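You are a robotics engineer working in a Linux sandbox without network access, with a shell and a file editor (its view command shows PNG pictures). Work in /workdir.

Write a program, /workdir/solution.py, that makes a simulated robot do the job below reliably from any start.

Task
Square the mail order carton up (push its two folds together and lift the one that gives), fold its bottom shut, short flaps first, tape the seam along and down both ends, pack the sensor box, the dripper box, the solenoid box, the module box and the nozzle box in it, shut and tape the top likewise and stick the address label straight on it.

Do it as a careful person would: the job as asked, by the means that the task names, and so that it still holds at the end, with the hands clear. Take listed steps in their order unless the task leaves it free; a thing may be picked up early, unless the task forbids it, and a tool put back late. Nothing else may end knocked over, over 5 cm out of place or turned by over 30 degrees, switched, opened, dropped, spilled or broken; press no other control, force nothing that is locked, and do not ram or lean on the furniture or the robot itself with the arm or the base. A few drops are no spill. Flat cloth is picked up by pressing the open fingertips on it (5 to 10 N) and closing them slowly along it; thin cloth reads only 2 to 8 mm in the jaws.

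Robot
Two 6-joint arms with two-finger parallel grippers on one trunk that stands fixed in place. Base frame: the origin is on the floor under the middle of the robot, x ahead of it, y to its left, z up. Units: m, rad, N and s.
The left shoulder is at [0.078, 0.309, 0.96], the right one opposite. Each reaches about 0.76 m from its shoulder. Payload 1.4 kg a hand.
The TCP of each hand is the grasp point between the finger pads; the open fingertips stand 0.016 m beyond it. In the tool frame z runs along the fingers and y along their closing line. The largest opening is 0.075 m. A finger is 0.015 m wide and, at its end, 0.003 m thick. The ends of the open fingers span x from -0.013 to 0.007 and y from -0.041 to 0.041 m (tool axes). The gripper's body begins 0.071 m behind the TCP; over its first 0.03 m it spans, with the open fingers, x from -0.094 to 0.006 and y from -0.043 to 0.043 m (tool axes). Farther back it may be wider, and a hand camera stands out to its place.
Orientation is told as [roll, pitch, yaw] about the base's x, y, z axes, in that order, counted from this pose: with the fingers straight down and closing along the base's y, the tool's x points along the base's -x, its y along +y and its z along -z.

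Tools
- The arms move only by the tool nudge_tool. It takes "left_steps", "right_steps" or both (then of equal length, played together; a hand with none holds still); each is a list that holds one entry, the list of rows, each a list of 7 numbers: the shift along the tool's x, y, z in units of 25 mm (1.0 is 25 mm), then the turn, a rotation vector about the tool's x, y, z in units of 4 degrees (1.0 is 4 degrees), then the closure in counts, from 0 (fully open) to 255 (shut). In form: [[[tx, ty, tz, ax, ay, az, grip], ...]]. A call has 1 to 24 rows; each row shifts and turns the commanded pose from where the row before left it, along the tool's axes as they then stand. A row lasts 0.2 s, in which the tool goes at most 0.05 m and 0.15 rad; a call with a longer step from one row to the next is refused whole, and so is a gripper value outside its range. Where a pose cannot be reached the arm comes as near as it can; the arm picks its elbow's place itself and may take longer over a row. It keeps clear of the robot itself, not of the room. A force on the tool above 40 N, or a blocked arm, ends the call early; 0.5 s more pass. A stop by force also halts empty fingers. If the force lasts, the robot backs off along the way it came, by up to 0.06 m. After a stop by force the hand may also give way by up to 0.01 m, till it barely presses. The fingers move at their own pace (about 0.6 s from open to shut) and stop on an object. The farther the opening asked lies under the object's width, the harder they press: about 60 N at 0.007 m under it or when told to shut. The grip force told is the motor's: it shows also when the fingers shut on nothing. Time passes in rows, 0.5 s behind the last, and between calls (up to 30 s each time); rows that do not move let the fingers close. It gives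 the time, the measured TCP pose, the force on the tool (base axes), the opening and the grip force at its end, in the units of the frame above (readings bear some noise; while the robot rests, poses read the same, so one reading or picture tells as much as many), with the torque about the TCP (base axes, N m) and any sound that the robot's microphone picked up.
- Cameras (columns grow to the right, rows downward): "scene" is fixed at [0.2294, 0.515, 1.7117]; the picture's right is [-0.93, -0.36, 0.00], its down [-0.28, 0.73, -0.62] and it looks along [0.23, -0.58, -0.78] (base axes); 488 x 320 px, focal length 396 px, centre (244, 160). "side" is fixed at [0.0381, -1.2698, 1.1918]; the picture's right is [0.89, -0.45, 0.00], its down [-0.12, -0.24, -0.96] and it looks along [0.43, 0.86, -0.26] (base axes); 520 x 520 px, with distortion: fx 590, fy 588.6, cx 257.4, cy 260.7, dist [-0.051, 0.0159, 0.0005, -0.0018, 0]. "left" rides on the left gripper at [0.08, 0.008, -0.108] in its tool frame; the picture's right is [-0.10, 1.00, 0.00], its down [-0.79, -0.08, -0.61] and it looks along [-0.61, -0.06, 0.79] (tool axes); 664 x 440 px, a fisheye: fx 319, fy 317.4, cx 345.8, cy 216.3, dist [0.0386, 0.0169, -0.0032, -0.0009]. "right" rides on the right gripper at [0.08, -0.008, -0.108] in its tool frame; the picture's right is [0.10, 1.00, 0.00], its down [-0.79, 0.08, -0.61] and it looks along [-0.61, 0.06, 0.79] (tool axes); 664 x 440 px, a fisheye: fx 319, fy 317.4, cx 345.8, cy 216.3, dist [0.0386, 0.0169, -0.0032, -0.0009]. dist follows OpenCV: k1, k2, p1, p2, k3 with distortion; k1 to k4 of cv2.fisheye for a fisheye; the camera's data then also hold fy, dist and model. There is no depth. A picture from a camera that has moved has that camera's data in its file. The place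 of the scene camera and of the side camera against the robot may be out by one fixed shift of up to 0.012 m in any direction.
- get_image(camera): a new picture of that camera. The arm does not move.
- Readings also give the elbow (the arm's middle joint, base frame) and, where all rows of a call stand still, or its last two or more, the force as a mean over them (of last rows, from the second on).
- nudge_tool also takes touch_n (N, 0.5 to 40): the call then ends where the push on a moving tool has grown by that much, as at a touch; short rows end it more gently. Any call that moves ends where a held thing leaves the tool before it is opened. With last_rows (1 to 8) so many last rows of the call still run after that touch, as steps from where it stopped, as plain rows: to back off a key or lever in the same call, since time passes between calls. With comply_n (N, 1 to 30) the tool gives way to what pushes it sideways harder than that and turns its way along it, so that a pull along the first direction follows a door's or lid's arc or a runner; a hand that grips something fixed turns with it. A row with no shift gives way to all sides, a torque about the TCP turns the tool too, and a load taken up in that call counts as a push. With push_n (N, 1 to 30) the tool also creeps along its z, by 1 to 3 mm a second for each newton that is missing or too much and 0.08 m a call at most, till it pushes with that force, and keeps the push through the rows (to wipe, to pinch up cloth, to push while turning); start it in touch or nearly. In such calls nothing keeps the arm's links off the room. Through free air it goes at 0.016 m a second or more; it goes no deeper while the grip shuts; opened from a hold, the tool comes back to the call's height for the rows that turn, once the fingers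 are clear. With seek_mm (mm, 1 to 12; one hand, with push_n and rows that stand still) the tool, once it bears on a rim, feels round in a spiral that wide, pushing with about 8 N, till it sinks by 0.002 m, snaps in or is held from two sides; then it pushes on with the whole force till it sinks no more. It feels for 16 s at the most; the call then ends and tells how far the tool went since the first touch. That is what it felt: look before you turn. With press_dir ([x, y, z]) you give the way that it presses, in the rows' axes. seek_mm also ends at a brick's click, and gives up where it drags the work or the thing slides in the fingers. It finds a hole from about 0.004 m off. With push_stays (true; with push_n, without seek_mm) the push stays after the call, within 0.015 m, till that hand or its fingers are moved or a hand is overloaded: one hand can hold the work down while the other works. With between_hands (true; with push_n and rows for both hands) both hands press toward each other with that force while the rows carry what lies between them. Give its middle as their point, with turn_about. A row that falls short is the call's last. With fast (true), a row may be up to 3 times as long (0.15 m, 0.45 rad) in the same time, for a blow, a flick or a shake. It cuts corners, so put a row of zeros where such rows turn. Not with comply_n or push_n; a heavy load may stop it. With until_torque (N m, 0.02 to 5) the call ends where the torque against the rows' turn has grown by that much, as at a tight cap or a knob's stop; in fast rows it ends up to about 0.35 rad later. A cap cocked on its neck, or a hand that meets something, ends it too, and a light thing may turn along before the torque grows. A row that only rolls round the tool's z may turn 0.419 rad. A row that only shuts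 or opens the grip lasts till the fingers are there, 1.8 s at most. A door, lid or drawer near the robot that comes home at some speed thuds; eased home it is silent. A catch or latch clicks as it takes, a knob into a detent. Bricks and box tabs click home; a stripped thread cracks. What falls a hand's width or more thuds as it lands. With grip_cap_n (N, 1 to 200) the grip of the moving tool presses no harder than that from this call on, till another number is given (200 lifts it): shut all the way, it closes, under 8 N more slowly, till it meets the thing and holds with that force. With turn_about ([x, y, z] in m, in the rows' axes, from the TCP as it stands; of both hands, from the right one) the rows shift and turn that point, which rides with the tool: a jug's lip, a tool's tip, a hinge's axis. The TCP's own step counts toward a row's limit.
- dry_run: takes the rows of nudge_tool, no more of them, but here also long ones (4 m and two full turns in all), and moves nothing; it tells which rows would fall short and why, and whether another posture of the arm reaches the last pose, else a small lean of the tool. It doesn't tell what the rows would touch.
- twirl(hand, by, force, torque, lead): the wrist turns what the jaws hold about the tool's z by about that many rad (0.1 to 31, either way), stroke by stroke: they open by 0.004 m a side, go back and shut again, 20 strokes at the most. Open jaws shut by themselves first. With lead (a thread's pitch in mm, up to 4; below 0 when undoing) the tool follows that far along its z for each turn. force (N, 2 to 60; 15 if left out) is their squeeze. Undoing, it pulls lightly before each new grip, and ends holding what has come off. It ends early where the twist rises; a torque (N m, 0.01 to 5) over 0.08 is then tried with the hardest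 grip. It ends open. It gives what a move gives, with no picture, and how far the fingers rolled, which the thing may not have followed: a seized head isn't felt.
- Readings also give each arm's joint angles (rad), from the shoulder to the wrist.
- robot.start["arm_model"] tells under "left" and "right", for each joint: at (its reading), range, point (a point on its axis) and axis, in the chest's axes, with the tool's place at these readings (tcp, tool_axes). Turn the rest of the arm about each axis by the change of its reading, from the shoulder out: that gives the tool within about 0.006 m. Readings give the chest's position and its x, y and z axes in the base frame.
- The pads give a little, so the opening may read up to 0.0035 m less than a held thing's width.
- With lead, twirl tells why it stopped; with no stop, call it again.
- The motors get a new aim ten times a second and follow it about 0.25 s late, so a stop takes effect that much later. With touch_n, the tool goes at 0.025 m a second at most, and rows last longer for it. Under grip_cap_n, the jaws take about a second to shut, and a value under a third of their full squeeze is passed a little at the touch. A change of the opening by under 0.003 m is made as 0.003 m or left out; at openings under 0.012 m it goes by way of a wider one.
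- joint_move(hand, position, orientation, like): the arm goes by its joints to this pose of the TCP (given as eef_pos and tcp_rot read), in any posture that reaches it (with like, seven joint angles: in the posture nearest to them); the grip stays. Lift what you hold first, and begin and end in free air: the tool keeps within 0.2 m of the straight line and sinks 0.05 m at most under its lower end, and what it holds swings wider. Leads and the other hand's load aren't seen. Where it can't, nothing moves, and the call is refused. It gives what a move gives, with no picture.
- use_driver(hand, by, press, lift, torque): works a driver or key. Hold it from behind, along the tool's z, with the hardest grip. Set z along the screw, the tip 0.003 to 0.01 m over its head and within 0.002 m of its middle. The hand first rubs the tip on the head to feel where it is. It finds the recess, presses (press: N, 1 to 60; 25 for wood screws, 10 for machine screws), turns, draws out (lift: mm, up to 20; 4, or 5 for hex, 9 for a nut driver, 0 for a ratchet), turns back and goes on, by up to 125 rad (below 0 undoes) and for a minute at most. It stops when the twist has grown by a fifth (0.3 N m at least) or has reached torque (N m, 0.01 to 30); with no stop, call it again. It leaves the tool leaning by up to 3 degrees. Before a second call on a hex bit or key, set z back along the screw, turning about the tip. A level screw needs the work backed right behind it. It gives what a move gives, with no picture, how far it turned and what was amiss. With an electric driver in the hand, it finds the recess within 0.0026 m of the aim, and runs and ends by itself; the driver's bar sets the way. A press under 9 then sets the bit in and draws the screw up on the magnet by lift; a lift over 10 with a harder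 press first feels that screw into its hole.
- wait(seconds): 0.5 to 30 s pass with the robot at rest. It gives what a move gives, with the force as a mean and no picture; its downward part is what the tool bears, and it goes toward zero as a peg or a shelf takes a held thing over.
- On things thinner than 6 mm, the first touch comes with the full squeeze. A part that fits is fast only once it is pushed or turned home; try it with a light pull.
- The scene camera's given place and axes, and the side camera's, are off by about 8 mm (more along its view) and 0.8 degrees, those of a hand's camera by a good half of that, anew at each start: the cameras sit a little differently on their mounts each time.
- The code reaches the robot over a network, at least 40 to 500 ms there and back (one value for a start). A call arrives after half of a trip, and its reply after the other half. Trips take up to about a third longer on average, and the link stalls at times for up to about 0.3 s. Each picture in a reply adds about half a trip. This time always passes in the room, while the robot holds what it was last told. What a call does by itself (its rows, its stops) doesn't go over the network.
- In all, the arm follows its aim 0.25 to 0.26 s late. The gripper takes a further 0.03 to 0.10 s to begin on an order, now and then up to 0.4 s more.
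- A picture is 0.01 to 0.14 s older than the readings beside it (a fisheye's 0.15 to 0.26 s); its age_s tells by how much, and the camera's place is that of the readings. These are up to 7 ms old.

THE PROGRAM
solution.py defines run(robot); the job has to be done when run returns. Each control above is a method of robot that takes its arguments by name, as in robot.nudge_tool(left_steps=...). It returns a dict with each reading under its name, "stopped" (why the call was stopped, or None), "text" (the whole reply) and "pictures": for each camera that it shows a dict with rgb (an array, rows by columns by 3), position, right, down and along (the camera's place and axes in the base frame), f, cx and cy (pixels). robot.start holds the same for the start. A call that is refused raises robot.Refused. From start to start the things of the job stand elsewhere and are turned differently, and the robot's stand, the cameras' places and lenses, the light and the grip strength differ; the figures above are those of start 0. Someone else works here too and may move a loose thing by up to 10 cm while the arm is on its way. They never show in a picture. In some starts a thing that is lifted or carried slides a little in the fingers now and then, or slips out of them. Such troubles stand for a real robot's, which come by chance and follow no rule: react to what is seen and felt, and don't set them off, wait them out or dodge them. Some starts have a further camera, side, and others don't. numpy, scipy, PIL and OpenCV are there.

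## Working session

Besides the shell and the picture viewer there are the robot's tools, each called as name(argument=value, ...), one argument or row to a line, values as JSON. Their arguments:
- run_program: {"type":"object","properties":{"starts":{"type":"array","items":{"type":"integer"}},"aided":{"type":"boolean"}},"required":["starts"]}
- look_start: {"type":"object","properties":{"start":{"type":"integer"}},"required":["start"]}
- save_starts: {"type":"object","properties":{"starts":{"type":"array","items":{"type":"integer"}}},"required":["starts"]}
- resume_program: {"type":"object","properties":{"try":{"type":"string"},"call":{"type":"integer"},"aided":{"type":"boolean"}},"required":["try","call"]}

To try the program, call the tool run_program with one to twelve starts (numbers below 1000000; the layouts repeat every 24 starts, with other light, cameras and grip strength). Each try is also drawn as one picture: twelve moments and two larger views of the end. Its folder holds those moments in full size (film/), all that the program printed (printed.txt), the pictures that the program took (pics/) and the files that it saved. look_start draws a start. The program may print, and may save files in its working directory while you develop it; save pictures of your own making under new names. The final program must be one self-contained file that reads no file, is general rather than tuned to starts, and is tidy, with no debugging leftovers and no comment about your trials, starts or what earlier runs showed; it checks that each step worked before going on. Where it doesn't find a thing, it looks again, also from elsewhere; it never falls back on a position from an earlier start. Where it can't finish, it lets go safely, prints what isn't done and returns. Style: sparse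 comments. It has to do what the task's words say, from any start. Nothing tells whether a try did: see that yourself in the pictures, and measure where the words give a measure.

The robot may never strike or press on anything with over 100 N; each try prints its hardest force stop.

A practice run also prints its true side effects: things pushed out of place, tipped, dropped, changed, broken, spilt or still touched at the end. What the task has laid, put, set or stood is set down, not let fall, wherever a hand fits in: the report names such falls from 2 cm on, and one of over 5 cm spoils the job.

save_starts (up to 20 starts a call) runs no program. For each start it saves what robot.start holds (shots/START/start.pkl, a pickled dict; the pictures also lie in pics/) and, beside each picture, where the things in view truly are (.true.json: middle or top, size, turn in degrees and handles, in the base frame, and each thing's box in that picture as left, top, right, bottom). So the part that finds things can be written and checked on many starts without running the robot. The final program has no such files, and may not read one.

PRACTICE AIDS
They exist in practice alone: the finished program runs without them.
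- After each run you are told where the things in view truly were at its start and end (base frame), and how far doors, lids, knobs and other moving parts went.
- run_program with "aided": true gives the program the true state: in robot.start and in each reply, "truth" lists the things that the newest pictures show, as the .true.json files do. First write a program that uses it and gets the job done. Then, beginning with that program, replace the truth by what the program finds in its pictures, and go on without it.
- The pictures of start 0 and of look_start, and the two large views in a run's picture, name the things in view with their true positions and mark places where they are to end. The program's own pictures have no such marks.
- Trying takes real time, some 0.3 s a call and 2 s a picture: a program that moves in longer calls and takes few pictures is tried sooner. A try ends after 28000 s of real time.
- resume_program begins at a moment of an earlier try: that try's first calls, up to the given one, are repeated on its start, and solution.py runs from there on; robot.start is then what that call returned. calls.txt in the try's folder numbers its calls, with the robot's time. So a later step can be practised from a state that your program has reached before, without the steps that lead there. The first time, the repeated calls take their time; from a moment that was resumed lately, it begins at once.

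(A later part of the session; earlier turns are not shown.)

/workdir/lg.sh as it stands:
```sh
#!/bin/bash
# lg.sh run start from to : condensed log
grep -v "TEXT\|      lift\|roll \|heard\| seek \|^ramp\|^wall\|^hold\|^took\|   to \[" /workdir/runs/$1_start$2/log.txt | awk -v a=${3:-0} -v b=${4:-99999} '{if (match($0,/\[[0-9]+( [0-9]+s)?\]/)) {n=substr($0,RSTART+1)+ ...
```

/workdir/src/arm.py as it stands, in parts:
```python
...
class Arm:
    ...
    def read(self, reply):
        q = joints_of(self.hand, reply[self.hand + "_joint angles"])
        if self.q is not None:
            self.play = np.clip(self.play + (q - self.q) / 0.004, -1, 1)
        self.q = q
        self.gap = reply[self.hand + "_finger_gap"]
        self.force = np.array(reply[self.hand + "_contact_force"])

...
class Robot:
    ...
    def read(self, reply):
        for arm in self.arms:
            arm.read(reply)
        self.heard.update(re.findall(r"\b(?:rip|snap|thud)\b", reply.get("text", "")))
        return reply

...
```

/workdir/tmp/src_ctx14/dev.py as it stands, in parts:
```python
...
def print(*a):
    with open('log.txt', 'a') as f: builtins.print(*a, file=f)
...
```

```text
truly, parts that move: mail order carton front bottom flap turns from 90 (shut) to 0 (open) degrees: 0 at the start, -1.2 to 90.3 on the way, 90 at the end; mail order carton left bottom flap turns from 90 (shut) to 0 (open) degrees: 0 at the start, 0 to 149 on the way, 89.7 at the end; mail order carton back bottom flap turns from 90 (shut) to 0 (open) degrees: 0 at the start, -2.7 to 90.3 on the way, 90 at the end; mail order carton right bottom flap turns from 90 (shut) to 0 (open) degrees: -0 at the start, -0.1 to 145 on the way, 89.7 at the end; mail order carton left wall turns from 90 (shut) to 0 (open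) degrees: 2 at the start, 2 to 92 on the way, 90.3 at the end; mail order carton back wall turns from 90 (shut) to 0 (open) degrees: 178 at the start, 45 to 178 on the way, 89.7 at the end; mail order carton right wall turns from 90 (shut) to 0 (open) degrees: 2 at the start, 2 to 135 on the way, 90.3 at the end; mail order carton left top flap turns from 90 (shut) to 0 (open) degrees: 0 at the start, -0.1 to 154.3 on the way, 92.2 at the end

start 10: the program ran to its end; ended at 455 s after 295 calls; force stops 0; side effects: none; picture: runs/076_start10/film.png
truly, at the start (base frame, m): mail order carton middle [0.526, -0.219, 0.742], turned -82.0 degrees; sensor box middle [0.499, 0.104, 0.76], turned 153.0 degrees; mail order carton inside top [0.481, -0.225, 0.828], turned -82.0 degrees; dripper box middle [0.456, -0.008, 0.757], turned -29.0 degrees; solenoid box middle [0.35, 0.16, 0.76], turned -77.0 degrees; module box middle [0.475, 0.235, 0.756], turned -54.0 degrees; nozzle box middle [0.35, 0.066, 0.755], turned -151.0 degrees; address label middle [0.614, 0.084, 0.815], turned -100.0 degrees; mail order carton left bottom flap middle [0.431, -0.197, 0.749], turned to 0.0 degrees (shut 90.0, open 0.0); mail order carton front bottom flap middle [0.433, -0.233, 0.742], turned to 0.0 degrees (shut 90.0, open 0.0); mail order carton left wall middle [0.52, -0.184, 0.749], turned to 2.0 degrees (shut 90.0, open 0.0); mail order carton back bottom flap middle [0.457, -0.401, 0.752], turned to 0.0 degrees (shut 90.0, open 0.0); mail order carton right bottom flap middle [0.466, -0.435, 0.745], turned to -0.0 degrees (shut 90.0, open 0.0); mail order carton back wall middle [0.55, -0.387, 0.752], turned to 178.0 degrees (shut 90.0, open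 0.0); mail order carton left top flap middle [0.609, -0.171, 0.749], turned to 0.0 degrees (shut 90.0, open 0.0); mail order carton front top flap middle [0.618, -0.205, 0.742], turned to 0.0 degrees (shut 90.0, open 0.0)
truly, at the end (base frame, m): mail order carton middle [0.588, -0.105, 0.742], turned -100.0 degrees; sensor box middle [0.474, 0.346, 0.76], turned 159.0 degrees; mail order carton inside top [0.544, -0.097, 0.829], turned -100.0 degrees; dripper box middle [0.598, 0.299, 0.757], turned 30.0 degrees; solenoid box middle [0.35, 0.16, 0.76], turned -77.0 degrees; module box middle [0.475, 0.235, 0.756], turned -54.0 degrees; nozzle box middle [0.349, 0.348, 0.755], turned 10.0 degrees; address label middle [0.614, 0.084, 0.815], turned -100.0 degrees
truly, parts that move: mail order carton left bottom flap turns from 90 (shut) to 0 (open) degrees: 0 at the start, 0 to 0.3 on the way, 0.2 at the end; mail order carton front bottom flap turns from 90 (shut) to 0 (open) degrees: 0 at the start, 0 to 1 on the way, 1 at the end; mail order carton left wall turns from 90 (shut) to 0 (open) degrees: 2 at the start, 2 to 92.9 on the way, 89.6 at the end; mail order carton back bottom flap turns from 90 (shut) to 0 (open) degrees: 0 at the start, -73.1 to 0.4 on the way, -33.9 at the end; mail order carton right bottom flap turns from 90 (shut) to 0 (open) degrees: -0 at the start, -0.1 to -0 on the way, -0 at the end; mail order carton back wall turns from 90 (shut) to 0 (open) degrees: 178 at the start, 45 to 178 on the way, 90.4 at the end; mail order carton left top flap turns from 90 (shut) to 0 (open) degrees: 0 at the start, 0 to 0 on the way, 0 at the end; mail order carton front top flap turns from 90 (shut) to 0 (open) degrees: 0 at the start, 0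 to 0 on the way, 0 at the end

start 11: the program ran to its end; ended at 658 s after 319 calls; force stops 0; side effects: none; picture: runs/076_start11/film.png
truly, at the start (base frame, m): mail order carton middle [0.459, -0.104, 0.742], turned -93.0 degrees; sensor box middle [0.457, 0.218, 0.76], turned 141.0 degrees; mail order carton inside top [0.415, -0.102, 0.828], turned -93.0 degrees; dripper box middle [0.479, 0.103, 0.757], turned -106.0 degrees; solenoid box middle [0.421, 0.32, 0.76], turned -122.0 degrees; module box middle [0.375, 0.075, 0.756], turned 104.0 degrees; nozzle box middle [0.56, 0.21, 0.755], turned -112.0 degrees; address label middle [0.671, 0.084, 0.815], turned -81.0 degrees; mail order carton front bottom flap middle [0.366, -0.1, 0.742], turned to 0.0 degrees (shut 90.0, open 0.0); mail order carton left bottom flap middle [0.371, -0.065, 0.749], turned to 0.0 degrees (shut 90.0, open 0.0); mail order carton back bottom flap middle [0.358, -0.27, 0.752], turned to 0.0 degrees (shut 90.0, open 0.0); mail order carton left wall middle [0.461, -0.069, 0.749], turned to 2.0 degrees (shut 90.0, open 0.0); mail order carton right bottom flap middle [0.36, -0.305, 0.745], turned to -0.0 degrees (shut 90.0, open 0.0); mail order carton back wall middle [0.452, -0.274, 0.752], turned to 178.0 degrees (shut 90.0, open 0.0); mail order carton right wall middle [0.45, -0.309, 0.745], turned to 2.0 degrees (shut 90.0, open 0.0); mail order carton left top flap middle [0.551, -0.073, 0.749], turned to 0.0 degrees (shut 90.0, open 0.0)
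truly, at the end (base frame, m): mail order carton middle [0.505, -0.18, 0.853], turned -160.0 degrees; sensor box middle [0.457, 0.218, 0.76], turned 141.0 degrees; mail order carton inside top [0.447, -0.248, 0.815], turned -160.0 degrees; dripper box middle [0.377, 0.442, 0.757], turned 177.0 degrees; solenoid box middle [0.421, 0.32, 0.76], turned -122.0 degrees; module box middle [0.502, 0.445, 0.756], turned 171.0 degrees; nozzle box middle [0.56, 0.21, 0.755], turned -112.0 degrees; address label middle [0.671, 0.084, 0.815], turned -81.0 degrees; mail order carton right bottom flap middle [0.405, -0.311, 0.961], turned to 1.1 degrees (shut 90.0, open 0.0); mail order carton back bottom flap middle [0.37, -0.327, 0.849], turned to -4.6 degrees (shut 90.0, open 0.0); mail order carton right wall middle [0.374, -0.227, 0.962], turned to 64.2 degrees (shut 90.0, open 0.0); mail order carton back wall middle [0.342, -0.238, 0.851], turned to 115.8 degrees (shut 90.0, open 0.0); mail order carton right top flap middle [0.344, -0.142, 0.961], turned to 0.0 degrees (shut 90.0, open 0.0); mail order carton back top flap middle [0.311, -0.15, 0.851], turned to 0.0 degrees (shut 90.0, open 0.0); mail order carton front bottom flap middle [0.536, -0.269, 0.852], turned to 0.9 degrees (shut 90.0, open 0.0); mail order carton left bottom flap middle [0.503, -0.276, 0.743], turned to 1.1 degrees (shut 90.0, open 0.0)
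truly, parts that move: mail order carton front bottom flap turns from 90 (shut) to 0 (open) degrees: 0 at the start, 0 to 1 on the way, 0.9 at the end; mail order carton left bottom flap turns from 90 (shut) to 0 (open) degrees: 0 at the start, 0 to 1.2 on the way, 1.1 at the end; mail order carton back bottom flap turns from 90 (shut) to 0 (open) degrees: 0 at the start, -5.7 to 7.4 on the way, -4.6 at the end; mail order carton left wall turns from 90 (shut) to 0 (open) degrees: 2 at the start, 2 to 134 on the way, 110.4 at the end; mail order carton right bottom flap turns from 90 (shut) to 0 (open) degrees: -0 at the start, -0.1 to 5.3 on the way, 1.1 at the end; mail order carton back wall turns from 90 (shut) to 0 (open) degrees: 178 at the start, 46 to 178 on the way, 115.8 at the end; mail order carton right wall turns from 90 (shut) to 0 (open) degrees: 2 at the start, 2 to 134 on the way, 64.2 at the end; mail order carton left top flap turns from 90 (shut) to 0 (open) degrees: 0 at the start, 0 to 0 on the way, 0 at the end
```

```bash
cd /workdir && for s in 0 1 2 3 4 5 6 7 8 9 10 11; do echo "== $s: $(tail -1 runs/076_start$s/log.txt)"; grep -h "^Couldn\|^Gave\|Traceback" runs/076_start$s/log.txt | cut -c1-110 | uniq -c | head -14; done; sed -n 62,235p src/job.py
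```

```text
== 0: END t 1868 cpu 63 taped 2 packed 5 gun 1 label 1
      1 Couldn't make room: the solenoid isn't where it was
      1 Couldn't make room: a move was stopped
      1 Couldn't square the carton up: the carton slides away
== 1: END t 455 cpu 25 taped 0 packed 0 gun 1 label 0
      1 Gave up trying to push the flat carton into reach
== 2: END t 1722 cpu 54 taped 2 packed 5 gun 1 label 1
      3 Couldn't square the carton up: the left fingertips have missed the lower layer
== 3: END t 748 cpu 30 taped 0 packed 0 gun 1 label 0
     10 Couldn't square the carton up: the left fingertips have missed the lower layer
      1 Gave up trying to square the carton up
== 4: END t 1175 cpu 41 taped 0 packed 0 gun 1 label 0
      1 Couldn't make room: the solenoid isn't where it was
      2 Couldn't make room: a move was stopped
      1 Couldn't square the carton up: the carton slides away
      1 Couldn't square the carton up: a move was stopped
      1 Couldn't square the carton up: the carton slides away
      4 Couldn't push the flat carton into reach: the left arm has no posture for pushing the flat carton
      1 Couldn't square the carton up: the fold doesn't give
      1 Gave up trying to square the carton up
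      1 Couldn't put the tape gun back: the gun isn't where it was
== 5: END t 1976 cpu 69 taped 2 packed 5 gun 1 label 1
      1 Couldn't square the carton up: the left fingertips have missed the lower layer
      2 Couldn't square the carton up: the carton slides away
      2 Couldn't square the carton up: the left fingertips have missed the lower layer
      1 Couldn't pack the sensor box: a move was stopped
      1 Couldn't put the tape gun back: a move was stopped
== 6: END t 1833 cpu 55 taped 2 packed 5 gun 1 label 1
      3 Couldn't square the carton up: the carton slides away
== 7: END t 617 cpu 38 taped 0 packed 0 gun 1 label 0
      1 Couldn't push the flat carton into reach: a move was stopped
      1 Couldn't square the carton up: the carton slides away
      9 Couldn't stand the carton up: the left arm has no posture for standing the carton up
      1 Gave up trying to stand the carton up
== 8: END t 1824 cpu 60 taped 2 packed 5 gun 1 label 1
== 9: END t 1766 cpu 61 taped 2 packed 5 gun 1 label 1
      1 Couldn't turn the tape gun round: a move was stopped
      1 Couldn't square the carton up: the left fingertips have missed the lower layer
== 10: END t 455 cpu 26 taped 0 packed 0 gun 1 label 0
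      9 Couldn't stand the carton up: the left arm has no posture for standing the carton up
      1 Gave up trying to stand the carton up
== 11: END t 657 cpu 101 taped 0 packed 0 gun 1 label 0
      1 Couldn't stand the carton up: a move was stopped
      4 Couldn't look things over: the carton isn't found
      1 Gave up trying to look things over
    def flat_plan(self):
        """How far to push the flat carton sideways, then ahead and round, so that both hands can work on it."""
        M = self.carton.middle
        yaw = math.atan2(M[1, 0], M[0, 0])
        side, ahead, turn = grid(np.arange(-24, 25, 2) / 100, np.arange(25) / 100, np.arange(-50, 31, 4) * D2R + 2 * D2R)
        moves = pose(np.outer(side, EY)) @ arc(ahead, turn)
        front = M @ moves @ inv(M) @ self.carton.T
        x, y = front[:, 0, 3], front[:, 1, 3]
        off = (np.maximum(0.54 + 0.4 * np.maximum(y + 0.25, 0) - x, 0) + np.maximum(x - 0.595, 0) + np.maximum(-0.28 - y, 0)
               + np.maximum(y + 0.165, 0) + 0.15 * np.maximum(np.abs(yaw + turn + 0.25) - 0.09, 0))
        cost = 10 * off + np.abs(side) + np.abs(ahead) + 0.12 * (side != 0) + 0.12 * (ahead != 0) + 9 * (0.11 * np.abs(turn) > np.abs(ahead) + 1e-6)
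        nearest = M[0, 3] + side * M[0, 1] - (HIGH_LONG + FLAP) * M[0, 0] - 0.14 * abs(M[0, 1])
        cost += 100 * np.maximum(0.225 - nearest, 0) * (ahead != 0)
        best = np.argsort(cost)[:600]
        rim = grid((-1, 0, 1), np.linspace(-1, 1, 7), (0,)).T * [HIGH_LONG + FLAP, (LONG + WIDE) / 2, 0] + [0, 0, 0.02]
        leaning = [[x, (LONG + WIDE) / 2 + z, z] for x in (0, 0.07, HIGH_LONG + FLAP) for z in (0.04, 0.08)]
        rim = np.vstack([rim, leaning, [[-0.03, -0.27, 0.03], [-0.03, -0.3, 0.05], [-0.07, -0.31, 0.05]]])
        ends = M @ moves[best]
        room = box_distance(rim @ np.swapaxes(ends[:, :3, :3], 1, 2) + ends[:, None, :3, 3], self.fixed(("table", *SLOTS))).min(-1)
        k = best[np.argmin(cost[best] + 20 * np.maximum(0.025 - room, 0))]
        print('   plan', x[k].round(3), y[k].round(3), ((yaw + turn[k]) / D2R).round(), 'room', room[best == k].round(3))  #dev
        return side[k], ahead[k], turn[k]

    def push_flat(self, contacts, normal, moves):
        """Pushes the flat carton by fingertips at points of its rim through moves, all given in its middle's frame."""
        c, M = self.carton, self.carton.middle
        frames = M @ np.concatenate([moves[:1], moves[:1], moves, moves[-1:]])
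        back, up = np.r_[0.03, 0.02, [0] * len(moves), 0.02], np.r_[0.04, [0.003] * (len(moves) + 1), 0.03]
        states = [c.but(T=F @ inv(M) @ c.T) for F in frames]
        ways, partner = {}, None
        for arm, point in contacts.items():
            tips = [np.r_[apply(F, point - b * normal)[:2], TABLE + u] for F, b, u in zip(frames, back, up)]
            normals = unit(frames[:, :3, :3] @ normal - 2 * EZ)
            ways[arm] = self.tip_way(arm, tips, normals, states, range(12), partner, "pushing the flat carton")
            partner = arm.solve(ways[arm])[0]
        self.reach_both({arm: way[0] for arm, way in ways.items()}, 0)
        self.confirm(*ways)
        self.follow({arm: way[1] for arm, way in ways.items()}, 0.06)
        self.refine(*ways, within=0.002)
        self.follow({arm: way[2:-1] for arm, way in ways.items()}, 0.06)
        self.follow({arm: pose(np.clip(arm.goal - arm.T, -0.02, 0.02)[:3, 3] * [1, 1, 0]) @ arm.goal for arm in ways}, 0.04)
        self.follow({arm: way[-1] for arm, way in ways.items()}, 0.08)
        self.carton = states[-1]
        self.see_carton()

    def place_flat(self, side, ahead, turn):
        print('flat', self.carton.T[:2, 3], side, ahead, turn / D2R)  #dev
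        if side:
            normal, stroke = np.sign(side) * EY, np.linspace(0, min(abs(side), 0.1), 3)
            self.push_flat({self.arms[int(side > 0)]: -normal * (LONG + WIDE + CARD) / 2}, normal, pose(np.outer(stroke, normal)))
        else:
            t = np.linspace(0, 1, 4)
            self.push_flat({arm: 0.14 * arm.side * EY - (HIGH_LONG + FLAP) * EX for arm in self.arms}, EX, arc(ahead * t, turn * t))

    def pin_way(self):
        """Poses of the left fingertips from above the table to the ledge that the flat carton's lower layer has at its near rim."""
        c, yaw = self.carton, math.atan2(*self.carton.T[1::-1, 0])
        steps = np.array([(-70, 0, 55), (-54, 0, 15), (-40, 0, 11), *((x, 0, 7) for x in (-28, -18, -9, -1, 7)), (14, 0, 4)]) / 1000
        heading, lean, roll = grid(np.arange(-60, 21, 10), np.arange(35, 66, 5), np.arange(-120, 121, 15)) * D2R
        A = aimed(yaw + heading, lean, roll)
        options = tip_pose(apply(c.T, np.array([-HIGH_LONG - FLAP, -0.03, -CARD / 2]) + steps), A[:, None])
        opened = [box for a in (40, 90, 125) for box in c.but(shear=a * D2R).boxes(without=(0, 4, 8, 9, 10, 11))]
        cost = 4 * np.abs(A[:, 2, 0]) + np.abs(heading) + 3 * np.abs(lean - 0.95)
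        return options[self.choose(self.left, options, self.fixed(("table",)), opened, 0, False, cost, "holding the lower layer")]

    def pin_layer(self, way):
        """Comes in level between the flat carton's layers, making up for its errors on the way, and bears down on the lower one."""
        L, off = self.left, np.zeros(3)
        trace = lambda tag: print('     ', tag, (apply(inv(self.carton.T), L.tip) * 1e3 + [137, 30, 1.75]).round(1), L.force)  #dev
        self.follow({L: way[1]}, 0.05)
        for T in way[2:]:
            self.follow({L: pose(off) @ T}, 0.03, hold=2)
            off += 0.6 * (apply(T, TIP * EZ) - L.tip)
            trace('in')  #dev
        if L.tip[2] > TABLE + 0.008:
            raise Failed("the left fingertips have missed the lower layer")
        for force in (3, 6, 11, 16):
            L.push = -force * EZ
            self.settle(L, hold=1)
        trace(force)  #dev

    def fold_way(self, angles, radii, offs, partner):
        """Poses of the open right hand whose lower finger is under the right wall at these angles."""
        c, (table, *rest) = self.carton, self.fixed()
        tips = apply(c.T, (rx(-angles) @ np.c_[0 * offs, -radii, -offs][..., None])[..., 0] + [-0.022, -LONG / 2, CARD / 2])
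        tips[:, 2] = np.maximum(tips[:, 2], TABLE + 0.003)
        heading, lean, roll = grid(np.arange(30, 101, 5), np.arange(45, 81, 5), np.arange(60, 106, 15)) * D2R
        A = aimed(heading, lean, roll)
        options = tip_pose(tips, c.T[:3, :3] @ A[:, None]) @ pose(0.0375 * EY)
        ramp = np.arctan2(-A[:, 2, 2], A[:, 1, 2])
        k = self.choose(self.right, options, rest, [table], 0.075, partner, 2 * np.abs(ramp - 0.55) + np.abs(roll - 1.4), "lifting the fold")
        print('ramp', (np.array([ramp[k], heading[k], lean[k], roll[k]]) / D2R).round())  #dev
        return options[k]

    def square(self):
        """Pushes the flat carton's right fold toward the left hand, which holds its lower layer, and lifts it up and over."""
        L, R, c = self.left, self.right, self.carton
        # the right wall's angle, the fingertip's place along and off it, and how hard it pushes
        angle, radius, off, push = np.array([
            (2, 0.195, -0.05, 0), (2, 0.19, 0.006, 0), (2, 0.165, 0.006, 3), (2, 0.145, 0.006, 6), (12, 0.145, 0.006, 6), (25, 0.148, 0.006, 6),
            (40, 0.15, 0.006, 4), (55, 0.145, 0.006, 2), *((a, 0.135, CARD, 0) for a in (75, 95, 115, 127, 138))]).T * [[D2R], [1], [1], [1]]
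        push *= angle > c.shear - 0.05
        pin, k = self.pin_way(), 1
        way = self.fold_way(angle, radius, off, L.solve(pin[-1])[0])
        inward = unit((pin[-1] - way[2])[:3, 3] * [1, 1, 0])
        self.reach_both({L: pin[0], R: way[0]}, {L: 0, R: 0.075})
        self.confirm(L, R)
        self.follow({R: way[1]}, 0.06)
        self.refine(R)
        try:
            self.pin_layer(pin)
            held = L.tip
            for k in range(1, len(way)):
                R.push, L.push = push[k] * inward - 2 * EZ * (k < 4), -0.5 * push[k] * inward - 16 * EZ
                self.follow({R: way[k], L: L.goal}, 0.04 if k < 8 else 0.08, hold=0)
                self.carton = c.but(shear=np.clip(angle[k], c.shear, math.pi / 2))
                print('      lift', round(angle[k] / D2R), ((R.T - R.goal)[:3, 3] @ c.T[:3, :3] * 1e3).round(), ((L.tip - held) @ c.T[:3, :3] * 1e3).round(), R.force, L.force)  #dev
                if push[k] and c.shear == FLAT and (R.T - R.goal)[:3, 3] @ inward > 0.004:
                    raise Failed("the carton slides away")
                if norm(L.tip - held) > 0.025 or (k > 6 and R.miss > 0.045):
                    raise Failed("the fold doesn't give")
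                self.aid_lift(k)  #dev
            self.link.wait(seconds=8)
        finally:
            R.push = None
            self.follow({R: way[k - 1::-1]}, 0.08)
            L.push = None
            self.follow({L: [pose(0.004 * EZ) @ L.goal, pin[1], pin[0]]}, 0.08)
        self.see_carton()

    def pinch(self, arm, force):
        arm.holds = "carton"
        self.jaws({arm: 0}, grip_cap_n=force)

    def tumble(self, end, yaw, target):
        """Frames of the lying carton's middle as this end is raised and it comes to stand at a new place."""
        c = self.carton
        M = c.middle
        now = math.atan2(*((1 - 2 * end) * M[1::-1, 0]))
        start = pose(M[:3, 3], rz(now))
        corners = np.vstack([apply(inv(start) @ P, h * grid(*[(-1, 1)] * 3).T) for P, h in c.boxes()])
        frames, angles = [], np.array([0, 3, 15, 30, 45, 62, 78, 90, 90])
        for t, angle, lift in zip((0, 0.1, 0.4, 0.7, 0.9, 1, 1, 1, 1), angles, (0, 0.025, 0.02, 0.018, 0.018, 0.018, 0.018, 0.02, 0)):
            A = rz(now + wrap(yaw - now) * min(t, angle / 70)) @ ry(angle * D2R)
            frames.append(pose([*(M[:2, 3] * (1 - t) + np.array(target) * t), TABLE + lift - (corners @ A[2]).min()], A))
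        return np.array(frames)

    def stand_up(self, end, yaw, target):
        L, c = self.left, self.carton
        frames = self.tumble(end, yaw, target)
        plates = c.plates()[0]
        k = 4 + 4 * end + np.argmax(plates[:4, 2, 3])
        flap = inv(frames[0]) @ plates[k]
        heading, side, along = grid(np.arange(-65, 66, 5) * D2R, (1, -1), (-0.02, 0, 0.02))
        G = pose(np.c_[0 * along + flap[0, 3] - FLAP / 2 + 0.02, along, 0 * along + flap[2, 3]],
                 frame(rz(heading)[..., 0], y=side[:, None] * EZ))
        ways = frames @ G[:, None]
        ways = np.concatenate([pose(-0.05 * frames[0, :3, 0]) @ ways[:, :1], ways], 1)
        fits = self.rate(L, ways[:, :2], c.boxes(), gap=0.04, partner=False) > 0.3
        way = ways[self.choose(L, ways, self.fixed(), gap=0.03, partner=False, cost=20.0 * ~fits + 10 * np.abs(along), what="standing the carton up")]
        self.approach(L, way, 0.06, 0.004)
        self.confirm(L)
        self.follow({L: way[1]}, 0.06)
        self.pinch(L, 30)
        L.load = (0.1, apply(inv(way[1]), frames[0, :3, 3]))
        self.follow({L: way[2:9]}, 0.1)
        L.load = None
        self.follow({L: way[9]}, 0.03)
        self.jaws({L: 0.05}, grip_cap_n=200)
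        L.release()
        self.follow({L: pose(0.05 * EZ) @ L.goal}, 0.06)
        c.moved(frames[-1] @ inv(frames[0]))
        self.see_carton()
```

```bash
cd /workdir && echo ---1; ./lg.sh 076 1 150 400 | grep -v "plan\|tight" | head -24 | cut -c1-130; echo ---7; ./lg.sh 076 7 150 400 | grep -v "plan\| in \[" | head -30 | cut -c1-150;  echo ---10; ./lg.sh 076 10 170 400 | grep -v "plan\| in \[" | head -22| cut -c1-150; echo ---11; ./lg.sh 076 11 190 400 | grep -v "plan\| in \[" | head -20| cut -c1-190
```

```text
---1
 [154] carry solenoid off [ 1. -1. 2.]
[159 249s] == push the flat carton into reach
flat [ 0.476 -0.203] -0.04 0.04 -20.0
 [163] confirm lies 0.483 -0.288 yaw 5 sh 2 | 0.95 err 1 mm 0.1 deg sh 0
 [175] see lies 0.483 -0.292 yaw 5 sh 2 | 0.92 err 1 mm 0.1 deg sh 0
[175 272s] == push the flat carton into reach
flat [ 0.477 -0.208] -0.04 0.04 -20.0
 [178] confirm lies 0.483 -0.292 yaw 5 sh 2 | 0.55 err 1 mm 0.1 deg sh 0 [0 0 0 0] BAD
 [187] see lies 0.483 -0.299 yaw 5 sh 2 | 0.80 err 2 mm 0.2 deg sh 0
[187 286s] == push the flat carton into reach
flat [ 0.475 -0.215] -0.02 0.05 -24.0
 [190] confirm lies 0.483 -0.299 yaw 5 sh 2 | 0.94 err 1 mm 0.2 deg sh 0
 [199] see lies 0.483 -0.305 yaw 5 sh 2 | 0.87 err 1 mm 0.1 deg sh 0
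[199 299s] == push the flat carton into reach
flat [ 0.476 -0.22 ] -0.02 0.06 -20.0
 [202] confirm lies 0.483 -0.305 yaw 5 sh 2 | 0.54 err 0 mm 0.2 deg sh 0 [0 0 0 0] BAD
 [213] see lies 0.484 -0.318 yaw 5 sh 2 | 0.88 err 1 mm 0.4 deg sh 0
[213 313s] == push the flat carton into reach
flat [ 0.478 -0.235] 0.0 0.05 -24.0
 [218] confirm lies 0.484 -0.318 yaw 5 sh 2 | 0.79 err 1 mm 0.2 deg sh 0
 [230] see lies 0.505 -0.313 yaw -2 sh 2 | 0.98 err 1 mm 0.1 deg sh 0
[230 337s] == push the flat carton into reach
flat [ 0.508 -0.229] -0.02 0.03 -12.0
 [233] confirm lies 0.505 -0.313 yaw -2 sh 2 | 0.91 err 1 mm 0.2 deg sh 0
---7
 [155] see lies 0.447 -0.275 yaw 16 sh 2 | 0.75 err 1 mm 0.2 deg sh 0
[156 292s] == push the flat carton into reach
flat [ 0.424 -0.194] 0.0 0.1 -27.
 [161] confirm lies 0.447 -0.275 yaw 16 sh 2 | 0.93 err 0 mm 0.0 deg sh 0
 [173] see lies 0.544 -0.264 yaw -9 sh 2 | 0.73 err 1 mm 0.1 deg sh 0
[173 324s] == square the carton up
 tight holding the lower layer left 0.35 0.12
 [179] confirm lies 0.544 -0.264 yaw -9 sh 2 | 0.85 err 1 mm 0.1 deg sh 0
 16 [13.7 -2.7 3.4] [-3.2 1.6 17.1]
Couldn't square the carton up: the carton slides away
[200 378s] == look things over
 [206] see lies 0.557 -0.264 yaw -11 sh 8 | 0.86 err 0 mm 0.3 deg sh -1
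[207 389s] == square the carton up
 [213] confirm lies 0.557 -0.264 yaw -11 sh 8 | 0.87 err 1 mm 0.0 deg sh -0
 16 [14.2 0.2 2.3] [-7.5 8.6 22.6]
 [249] see lies 0.584 -0.182 yaw -12 sh 92 | 0.83 err 1 mm 0.5 deg sh 0
[249 476s] == stand the carton up
 [254] confirm lies 0.584 -0.182 yaw -12 sh 92 | 0.70 err 1 mm 0.4 deg sh 0
 [266] see lies 0.605 -0.103 yaw -13 sh 86 fl [ 0 0 -37 0] [0 0 0 0] | 0.18 err 27 mm 120.0 deg sh 6 [0 0 0 0] BAD
 [271] see lies 0.605 -0.103 yaw -13 sh 86 fl [ 0 0 -37 0] [0 0 0 0] | 0.60 err 2 mm 0.0 deg sh 1 [ 0 0 37 0] BAD
 [276] see lies 0.605 -0.103 yaw -13 sh 86 fl [ 0 0 -37 0] [0 0 0 0] | 0.69 err 2 mm 180.0 deg sh 9 [0 0 0 0] BAD
[276 532s] == stand the carton up
 tight standing the carton up left -24.01 -3.0
Couldn't stand the carton up: the left arm has no posture for standing the carton up
[276 532s] == look things over
 [281] see lies 0.605 -0.103 yaw -13 sh 86 fl [ 0 0 -37 0] [0 0 0 0] | 0.80 err 1 mm 180.0 deg sh 9 [0 0 0 0] BAD
[282 543s] == stand the carton up
 tight standing the carton up left -23.96 -2.99
Couldn't stand the carton up: the left arm has no posture for standing the carton up
[282 543s] == look things over
---10
 [199] see lies 0.588 -0.212 yaw -4 sh 92 | 0.85 err 1 mm 0.0 deg sh 1
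[199 342s] == stand the carton up
 [203] confirm lies 0.588 -0.212 yaw -4 sh 92 | 0.82 err 4 mm 0.9 deg sh 1
 astray 211 right [0.017 0.035] [-0.016 0.04 -0.001 -0.007 0. -0. ] [1.9 1.9 2.5]
 [216] see lies 0.586 -0.105 yaw -10 sh 90 fl [ 1 0 -34 0] [0 0 0 0] | 0.34 err 35 mm 120.3 deg sh 0 [0 0 0 0] BAD
 [221] see lies 0.586 -0.105 yaw -10 sh 90 fl [ 1 0 -34 0] [0 0 0 0] | 0.79 err 1 mm 180.0 deg sh 1 [0 0 0 0] BAD
[221 382s] == stand the carton up
 tight standing the carton up left -22.67 -2.73
Couldn't stand the carton up: the left arm has no posture for standing the carton up
[221 382s] == look things over
 [226] see lies 0.587 -0.105 yaw -10 sh 90 fl [ 0 0 -34 0] [0 0 0 0] | 0.86 err 1 mm 180.0 deg sh 1 [0 0 0 0] BAD
[227 391s] == stand the carton up
 tight standing the carton up left -22.63 -2.73
Couldn't stand the carton up: the left arm has no posture for standing the carton up
[227 391s] == look things over
 [232] see lies 0.587 -0.105 yaw -10 sh 90 fl [ 0 0 -34 0] [0 0 0 0] | 0.87 err 1 mm 180.0 deg sh 1 [0 0 0 0] BAD
[233 394s] == stand the carton up
 tight standing the carton up left -22.63 -2.73
Couldn't stand the carton up: the left arm has no posture for standing the carton up
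[233 394s] == look things over
 [238] see lies 0.587 -0.105 yaw -10 sh 90 fl [ 0 0 -34 0] [0 0 0 0] | 0.87 err 1 mm 180.0 deg sh 1 [0 0 0 0] BAD
[239 398s] == stand the carton up
---11
 [204] see lies 0.579 -0.190 yaw -18 sh 90 | 0.84 err 2 mm 0.1 deg sh -0
[204 395s] == stand the carton up
 [209] confirm lies 0.579 -0.190 yaw -18 sh 90 | 0.92 err 1 mm 0.4 deg sh -0
stopped: stopped in row 7 (left hand): the held thing left the tool; the commanded pose is now the measured one [] [('left', array([-0.72, 0.56, 0.39, -2.44, 0.65, 1.47])
Couldn't stand the carton up: a move was stopped
[214 418s] == look things over
 [221] see lies 0.471 -0.169 yaw -82 sh 89 fl [ 1 0 -5 0] [1 0 0 0] | 0.24 err 39 mm 122.0 deg sh -1 [-1 0 5 0] BAD
 [226] see lies 0.470 -0.169 yaw -82 sh 89 fl [ 1 0 -5 0] [1 0 0 0] | 0.29 err 90 mm 120.4 deg sh -87 [-1 0 5 0] BAD
 [231] see lies 0.470 -0.169 yaw -82 sh 89 fl [ 1 0 -5 0] [1 0 0 0] | 0.23 err 8 mm 90.0 deg sh -1 [-1 0 5 0] BAD
 [236] see lies 0.470 -0.169 yaw -82 sh 89 fl [ 1 0 -5 0] [1 0 0 0] | 0.26 err 12 mm 90.0 deg sh -4 [-1 0 5 0] BAD
Couldn't look things over: the carton isn't found
[236 466s] == look things over
 [241] see lies 0.470 -0.169 yaw -82 sh 89 fl [ 1 0 -5 0] [1 0 0 0] | 0.22 err 38 mm 122.8 deg sh 0 [-1 0 5 0] BAD
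 [246] see lies 0.470 -0.169 yaw -82 sh 89 fl [ 1 0 -5 0] [1 0 0 0] | 0.39 err 13 mm 90.0 deg sh 1 [-1 0 5 0] BAD
 [251] see lies 0.457 -0.190 yaw -71 sh 84 fl [ 1 0 -5 0] [1 0 0 0] TILT 6 | 0.17 err 15 mm 90.0 deg sh 2 [ 18 142 3 -10] BAD
 [256] see lies 0.457 -0.190 yaw -71 sh 84 fl [ 1 0 -5 0] [1 0 0 0] TILT 6 | 0.26 err 12 mm 90.1 deg sh 0 [116 45 8 107] BAD
Couldn't look things over: the carton isn't found
[256 510s] == look things over
 [261] see lies 0.457 -0.190 yaw -71 sh 84 fl [ 1 0 -5 0] [1 0 0 0] TILT 6 | 0.07 err 119 mm 141.7 deg sh 3 [-1 0 0 0] BAD
 [266] see lies 0.446 -0.192 yaw -71 sh 80 fl [ 1 1 -5 1] [1 0 0 0] TILT 10 | 0.30 err 77 mm 125.2 deg sh -78 [-1 0 0 0] BAD
```

```bash
cd /workdir && cat > tmp/pl.py <<'E'
import re,sys
for s in sys.argv[2:]:
    out=''; on=False
    for l in open(f'/workdir/runs/{sys.argv[1]}_start{s}/log.txt').read().split('\n'):
        if '== square' in l: out+='\n%s:'%s; on=True
        elif '==' in l: on=False
        if not on: continue
        if m:=re.search(r'confirm \w+ (\S+) (\S+) yaw (\S+) .*err (\d+)',l): out+=' (%s %s %s e%s)'%m.groups()
        if m:=re.search(r'^ +(in|16) \[ *(\S+) +(\S+) +([^ \]]+) *\]',l): out+=' %s%.0f/%.1f'%('P'*(m[1]=='16'),float(m[2]),float(m[4]))
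        if m:=re.search(r'lift (\d+) \[ *(\S+) +(\S+) +([^ \]]+) *\]',l): out+=' L%.0f'%float(m[3])
        if 'Couldn' in l: out+=' !'+l.split(': ')[1][-14:]
        if m:=re.search(r'see \w+ .* sh (\d+) fl',l): out+=' =%s'%m[1]
    print(out,end='')
E
python3 tmp/pl.py 076 0 2 3 4 5 6 7 8 9 10 11
```

```text
0: (0.555 -0.282 -10 e1) -41/11.8 -27/8.6 -17/8.6 -9/8.5 -2/5.4 5/6.0 13/4.6 P9/2.0 L-0 L-5 L-22 L-12 L31 !on slides away
0: (0.571 -0.264 -9 e1) -41/12.5 -27/9.0 -19/8.2 -9/9.3 -0/6.5 5/5.9 14/5.3 P12/3.7 L1 L-8 L-21 L-10 L-2 L-2 L-9 L-12 L-8 L-8 L-10 L-25 =22
0: (0.585 -0.246 -10 e1) -40/11.3 -28/9.7 -18/8.0 -10/7.1 -1/7.9 7/7.9 14/5.0 P13/2.6 L-0 L-21 L-24 L1 L25 L17 L7 L-4 L-2 L-5 L-15 L-27 =82
2: (0.557 -0.252 -11 e1) -39/12.6 -28/8.4 -18/7.4 -9/8.1 -0/8.8 7/9.3 15/9.9 !he lower layer
2: (0.571 -0.259 -12 e1) -39/13.9 -27/8.2 -18/8.4 -10/7.5 -0/9.7 6/10.3 15/9.6 !he lower layer
2: (0.584 -0.265 -13 e1) -39/13.9 -28/9.9 -18/6.6 -9/7.7 -1/8.2 6/9.4 16/9.1 !he lower layer
2: (0.598 -0.272 -14 e0) -40/14.0 -27/9.5 -17/8.5 -8/6.9 -2/7.3 6/6.0 14/4.3 P14/2.9 L-1 L-7 L-20 L-18 L-7 L2 L-4 L-11 L-8 L-5 L-6 L-5 =88
3: (0.578 -0.315 -12 e1) -43/8.0 -27/9.2 -18/7.9 -9/8.6 -1/8.3 6/10.1 16/9.2 !he lower layer
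3: (0.593 -0.322 -13 e1) -42/12.2 -28/8.4 -17/7.9 -7/5.2 -1/9.3 4/9.2 17/9.2 !he lower layer
3: (0.608 -0.328 -15 e2) -38/12.5 -29/6.6 -18/8.3 -9/7.3 0/7.7 6/9.6 15/10.8 !he lower layer
3: (0.619 -0.336 -16 e0) -42/11.2 -30/9.4 -17/8.0 -10/7.1 -0/8.0 7/10.7 15/10.9 !he lower layer
3: (0.630 -0.343 -17 e1) -42/12.8 -29/9.0 -18/7.6 -9/7.5 -0/8.8 6/10.4 16/9.7 !he lower layer
3: (0.651 -0.327 -18 e1) -44/12.5 -28/8.1 -17/7.7 -10/7.7 -2/6.7 8/10.2 16/8.6 !he lower layer
3: (0.665 -0.337 -19 e1) -41/15.4 -29/7.0 -18/7.9 -9/5.6 0/11.2 10/12.5 15/11.3 !he lower layer
3: (0.657 -0.331 -20 e1) -40/12.6 -30/7.7 -18/8.4 -10/6.8 0/10.4 6/10.6 14/9.6 !he lower layer
3: (0.670 -0.340 -19 e1) -42/13.0 -28/9.0 -16/8.3 -10/7.3 -2/6.6 4/8.0 15/8.4 !he lower layer
3: (0.687 -0.355 -15 e1) -41/18.3 -27/20.6 -16/21.4 -8/22.7 3/25.6 10/27.1 16/31.4 !he lower layer
4: (0.579 -0.314 -20 e1) -40/10.7 -28/6.6 -17/8.2 -8/8.5 -1/7.6 5/5.4 13/2.6 P14/4.3 L3 L-7 L-20 L13 !on slides away
4: (0.592 -0.309 -22 e1) -40/10.1 -28/7.2 -18/6.7 -8/7.6 -2/6.2 6/5.4 13/4.2 P10/4.1 L-1 L-11 !ve was stopped
4: (0.599 -0.311 -24 e1) -38/9.5 -28/7.0 -18/8.0 -9/6.9 -2/5.6 5/6.5 10/2.8 P11/3.6 L-0 L-5 L-6 L-4 L0 L8 !on slides away
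4: (0.597 -0.336 -23 e0) -38/10.3 -28/7.2 -17/8.3 -10/5.5 -1/8.0 8/8.0 13/2.1 P12/5.7 L-1 L-4 L-16 L8 L19 L20 L7 L-13 L-20 L0 L-0 L-9 =22
4: (0.610 -0.321 -21 e1) -38/10.6 -26/7.8 -18/7.9 -8/7.1 -1/7.1 6/6.5 13/4.2 P12/2.0 L1 L-10 L-8 L4 L24 L23 L12 L-1 L-1 L-1 L-1 L-19 =22
4: (0.613 -0.315 -21 e1) -39/10.4 -27/7.5 -17/7.2 -9/7.0 -0/7.3 6/7.5 14/4.5 P13/5.1 L-0 L-11 L-9 L4 L26 L25 L11 L-2 L-2 L-2 L-5 L-24 =22
4: (0.615 -0.312 -20 e1) -39/10.5 -27/8.4 -17/6.5 -9/6.8 -1/7.9 6/7.1 14/3.4 P12/1.9 L1 L-10 L-10 L1 L23 L23 L10 L-3 L-3 L-2 L-10 L-29 =22
4: (0.615 -0.307 -19 e2) -39/10.0 -27/5.8 -18/7.4 -8/8.4 -1/7.1 6/6.5 15/4.8 P15/7.6 L1 L-17 L-13 L-1 L27 L20 L9 L-4 L-5 L-4 L-16 L-33 =22
4: (0.616 -0.303 -19 e1) -38/10.5 -27/6.9 -18/6.7 -9/8.2 -2/7.9 7/6.7 14/4.0 P13/6.1 L-1 L-13 L-12 L-2 L25 L20 L8 L-3 L-3 L-5 L-19 L-35 !d doesn't give
4: (0.616 -0.300 -18 e1) -39/10.1 -27/7.3 -18/7.4 -8/7.3 -1/6.6 7/7.4 14/4.1 P13/5.9 L-1 L-15 L-17 L0 L27 L18 L7 L-3 L-3 L-5 L-23 L-33 =36
5: (0.545 -0.319 -22 e1) -40/9.5 -27/7.9 -18/6.2 -10/7.5 -1/7.7 6/8.7 16/9.5 !he lower layer
5: (0.556 -0.328 -23 e1) -40/10.2 -28/6.5 -19/6.7 -8/8.8 -1/6.8 6/5.4 14/4.3 P8/-3.7 L-1 L-7 L18 !on slides away
5: (0.556 -0.330 -28 e1) -45/4.4 -30/4.9 -19/5.5 -9/7.5 -2/6.4 6/5.8 14/5.2 P13/0.8 L-0 L-7 L13 !on slides away
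5: (0.574 -0.330 -22 e2) -42/0.6 -29/2.2 -19/1.7 -10/7.0 0/7.4 9/12.7 15/13.8 !he lower layer
5: (0.569 -0.323 -24 e2) -43/1.2 -30/1.1 -19/1.4 -9/6.6 1/11.6 9/12.6 17/13.1 !he lower layer
5: (0.554 -0.310 -22 e1) -43/1.5 -30/1.9 -18/4.4 -9/6.0 -0/8.8 6/5.3 15/6.4 P13/4.9 L-1 L-5 L-8 L-5 L0 L-2 L-8 L-13 L-11 L-9 L-7 L-7 =90
6: (0.603 -0.272 7 e0) -40/12.5 -26/9.0 -17/8.9 -9/7.2 -1/8.3 3/6.6 14/5.0 P16/2.1 L2 L-5 L-6 L12 !on slides away
6: (0.616 -0.270 5 e1) -39/12.1 -27/9.5 -18/7.6 -8/8.3 -2/7.6 5/6.0 15/5.0 P16/3.0 L4 L-7 L-13 L11 !on slides away
6: (0.627 -0.270 2 e2) -39/12.8 -27/9.2 -17/7.8 -10/7.6 -1/7.7 6/5.6 14/5.9 P16/3.3 L-1 L-9 L-6 L-4 L-1 L3 !on slides away
6: (0.637 -0.271 -0 e1) -38/14.4 -28/8.9 -19/8.6 -8/6.2 -0/8.6 7/7.4 14/6.7 P13/1.0 L0 L-20 L-24 L23 L26 L14 L-1 L-14 L-13 L-11 L-9 L-9 =91
7: (0.544 -0.264 -9 e1) -43/10.9 -29/8.5 -18/8.8 -9/8.2 -1/6.6 5/5.1 13/3.1 P14/3.4 L0 L-8 L-4 L-3 L-1 L2 !on slides away
7: (0.557 -0.264 -11 e1) -42/12.6 -29/7.1 -19/7.7 -9/7.9 -1/8.3 4/4.9 14/4.7 P14/2.3 L-3 L-15 L-20 L22 L22 L10 L-2 L-8 L-6 L-5 L-7 L-10 =92
8: (0.540 -0.283 -17 e2) -43/10.4 -30/7.4 -17/7.0 -10/6.0 -2/6.5 4/6.5 14/6.0 P17/5.2 L-0 L-7 L-5 L0 L2 L1 L-2 L-9 L-6 L-3 L-4 L-3 =90
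9: (0.535 -0.278 -21 e1) -41/15.0 -29/8.0 -18/7.7 -9/8.0 -1/9.5 9/10.4 17/10.4 !he lower layer
9: (0.590 -0.319 -10 e1) -43/12.8 -30/8.2 -17/7.6 -9/5.7 -3/6.9 2/6.3 13/6.9 P10/1.0 L1 L-16 L-16 L-7 L-4 L-2 L-6 L-15 L-12 L-8 L-8 L-12 =92
10: (0.568 -0.301 -3 e3) -44/2.5 -29/4.4 -19/6.0 -9/6.5 -1/6.4 4/5.9 13/4.0 P15/7.6 L-1 L-2 L-10 L-5 L-1 L-0 L-5 L-8 L-5 L-3 L-5 L-9 =92
11: (0.537 -0.278 -18 e1) -39/12.7 -28/7.3 -18/6.2 -7/8.3 -2/7.8 6/6.3 14/5.7 P13/5.2 L-2 L-5 L-11 L-2 L1 L2 L-4 L-7 L-6 L-4 L-6 L-4 =90
```

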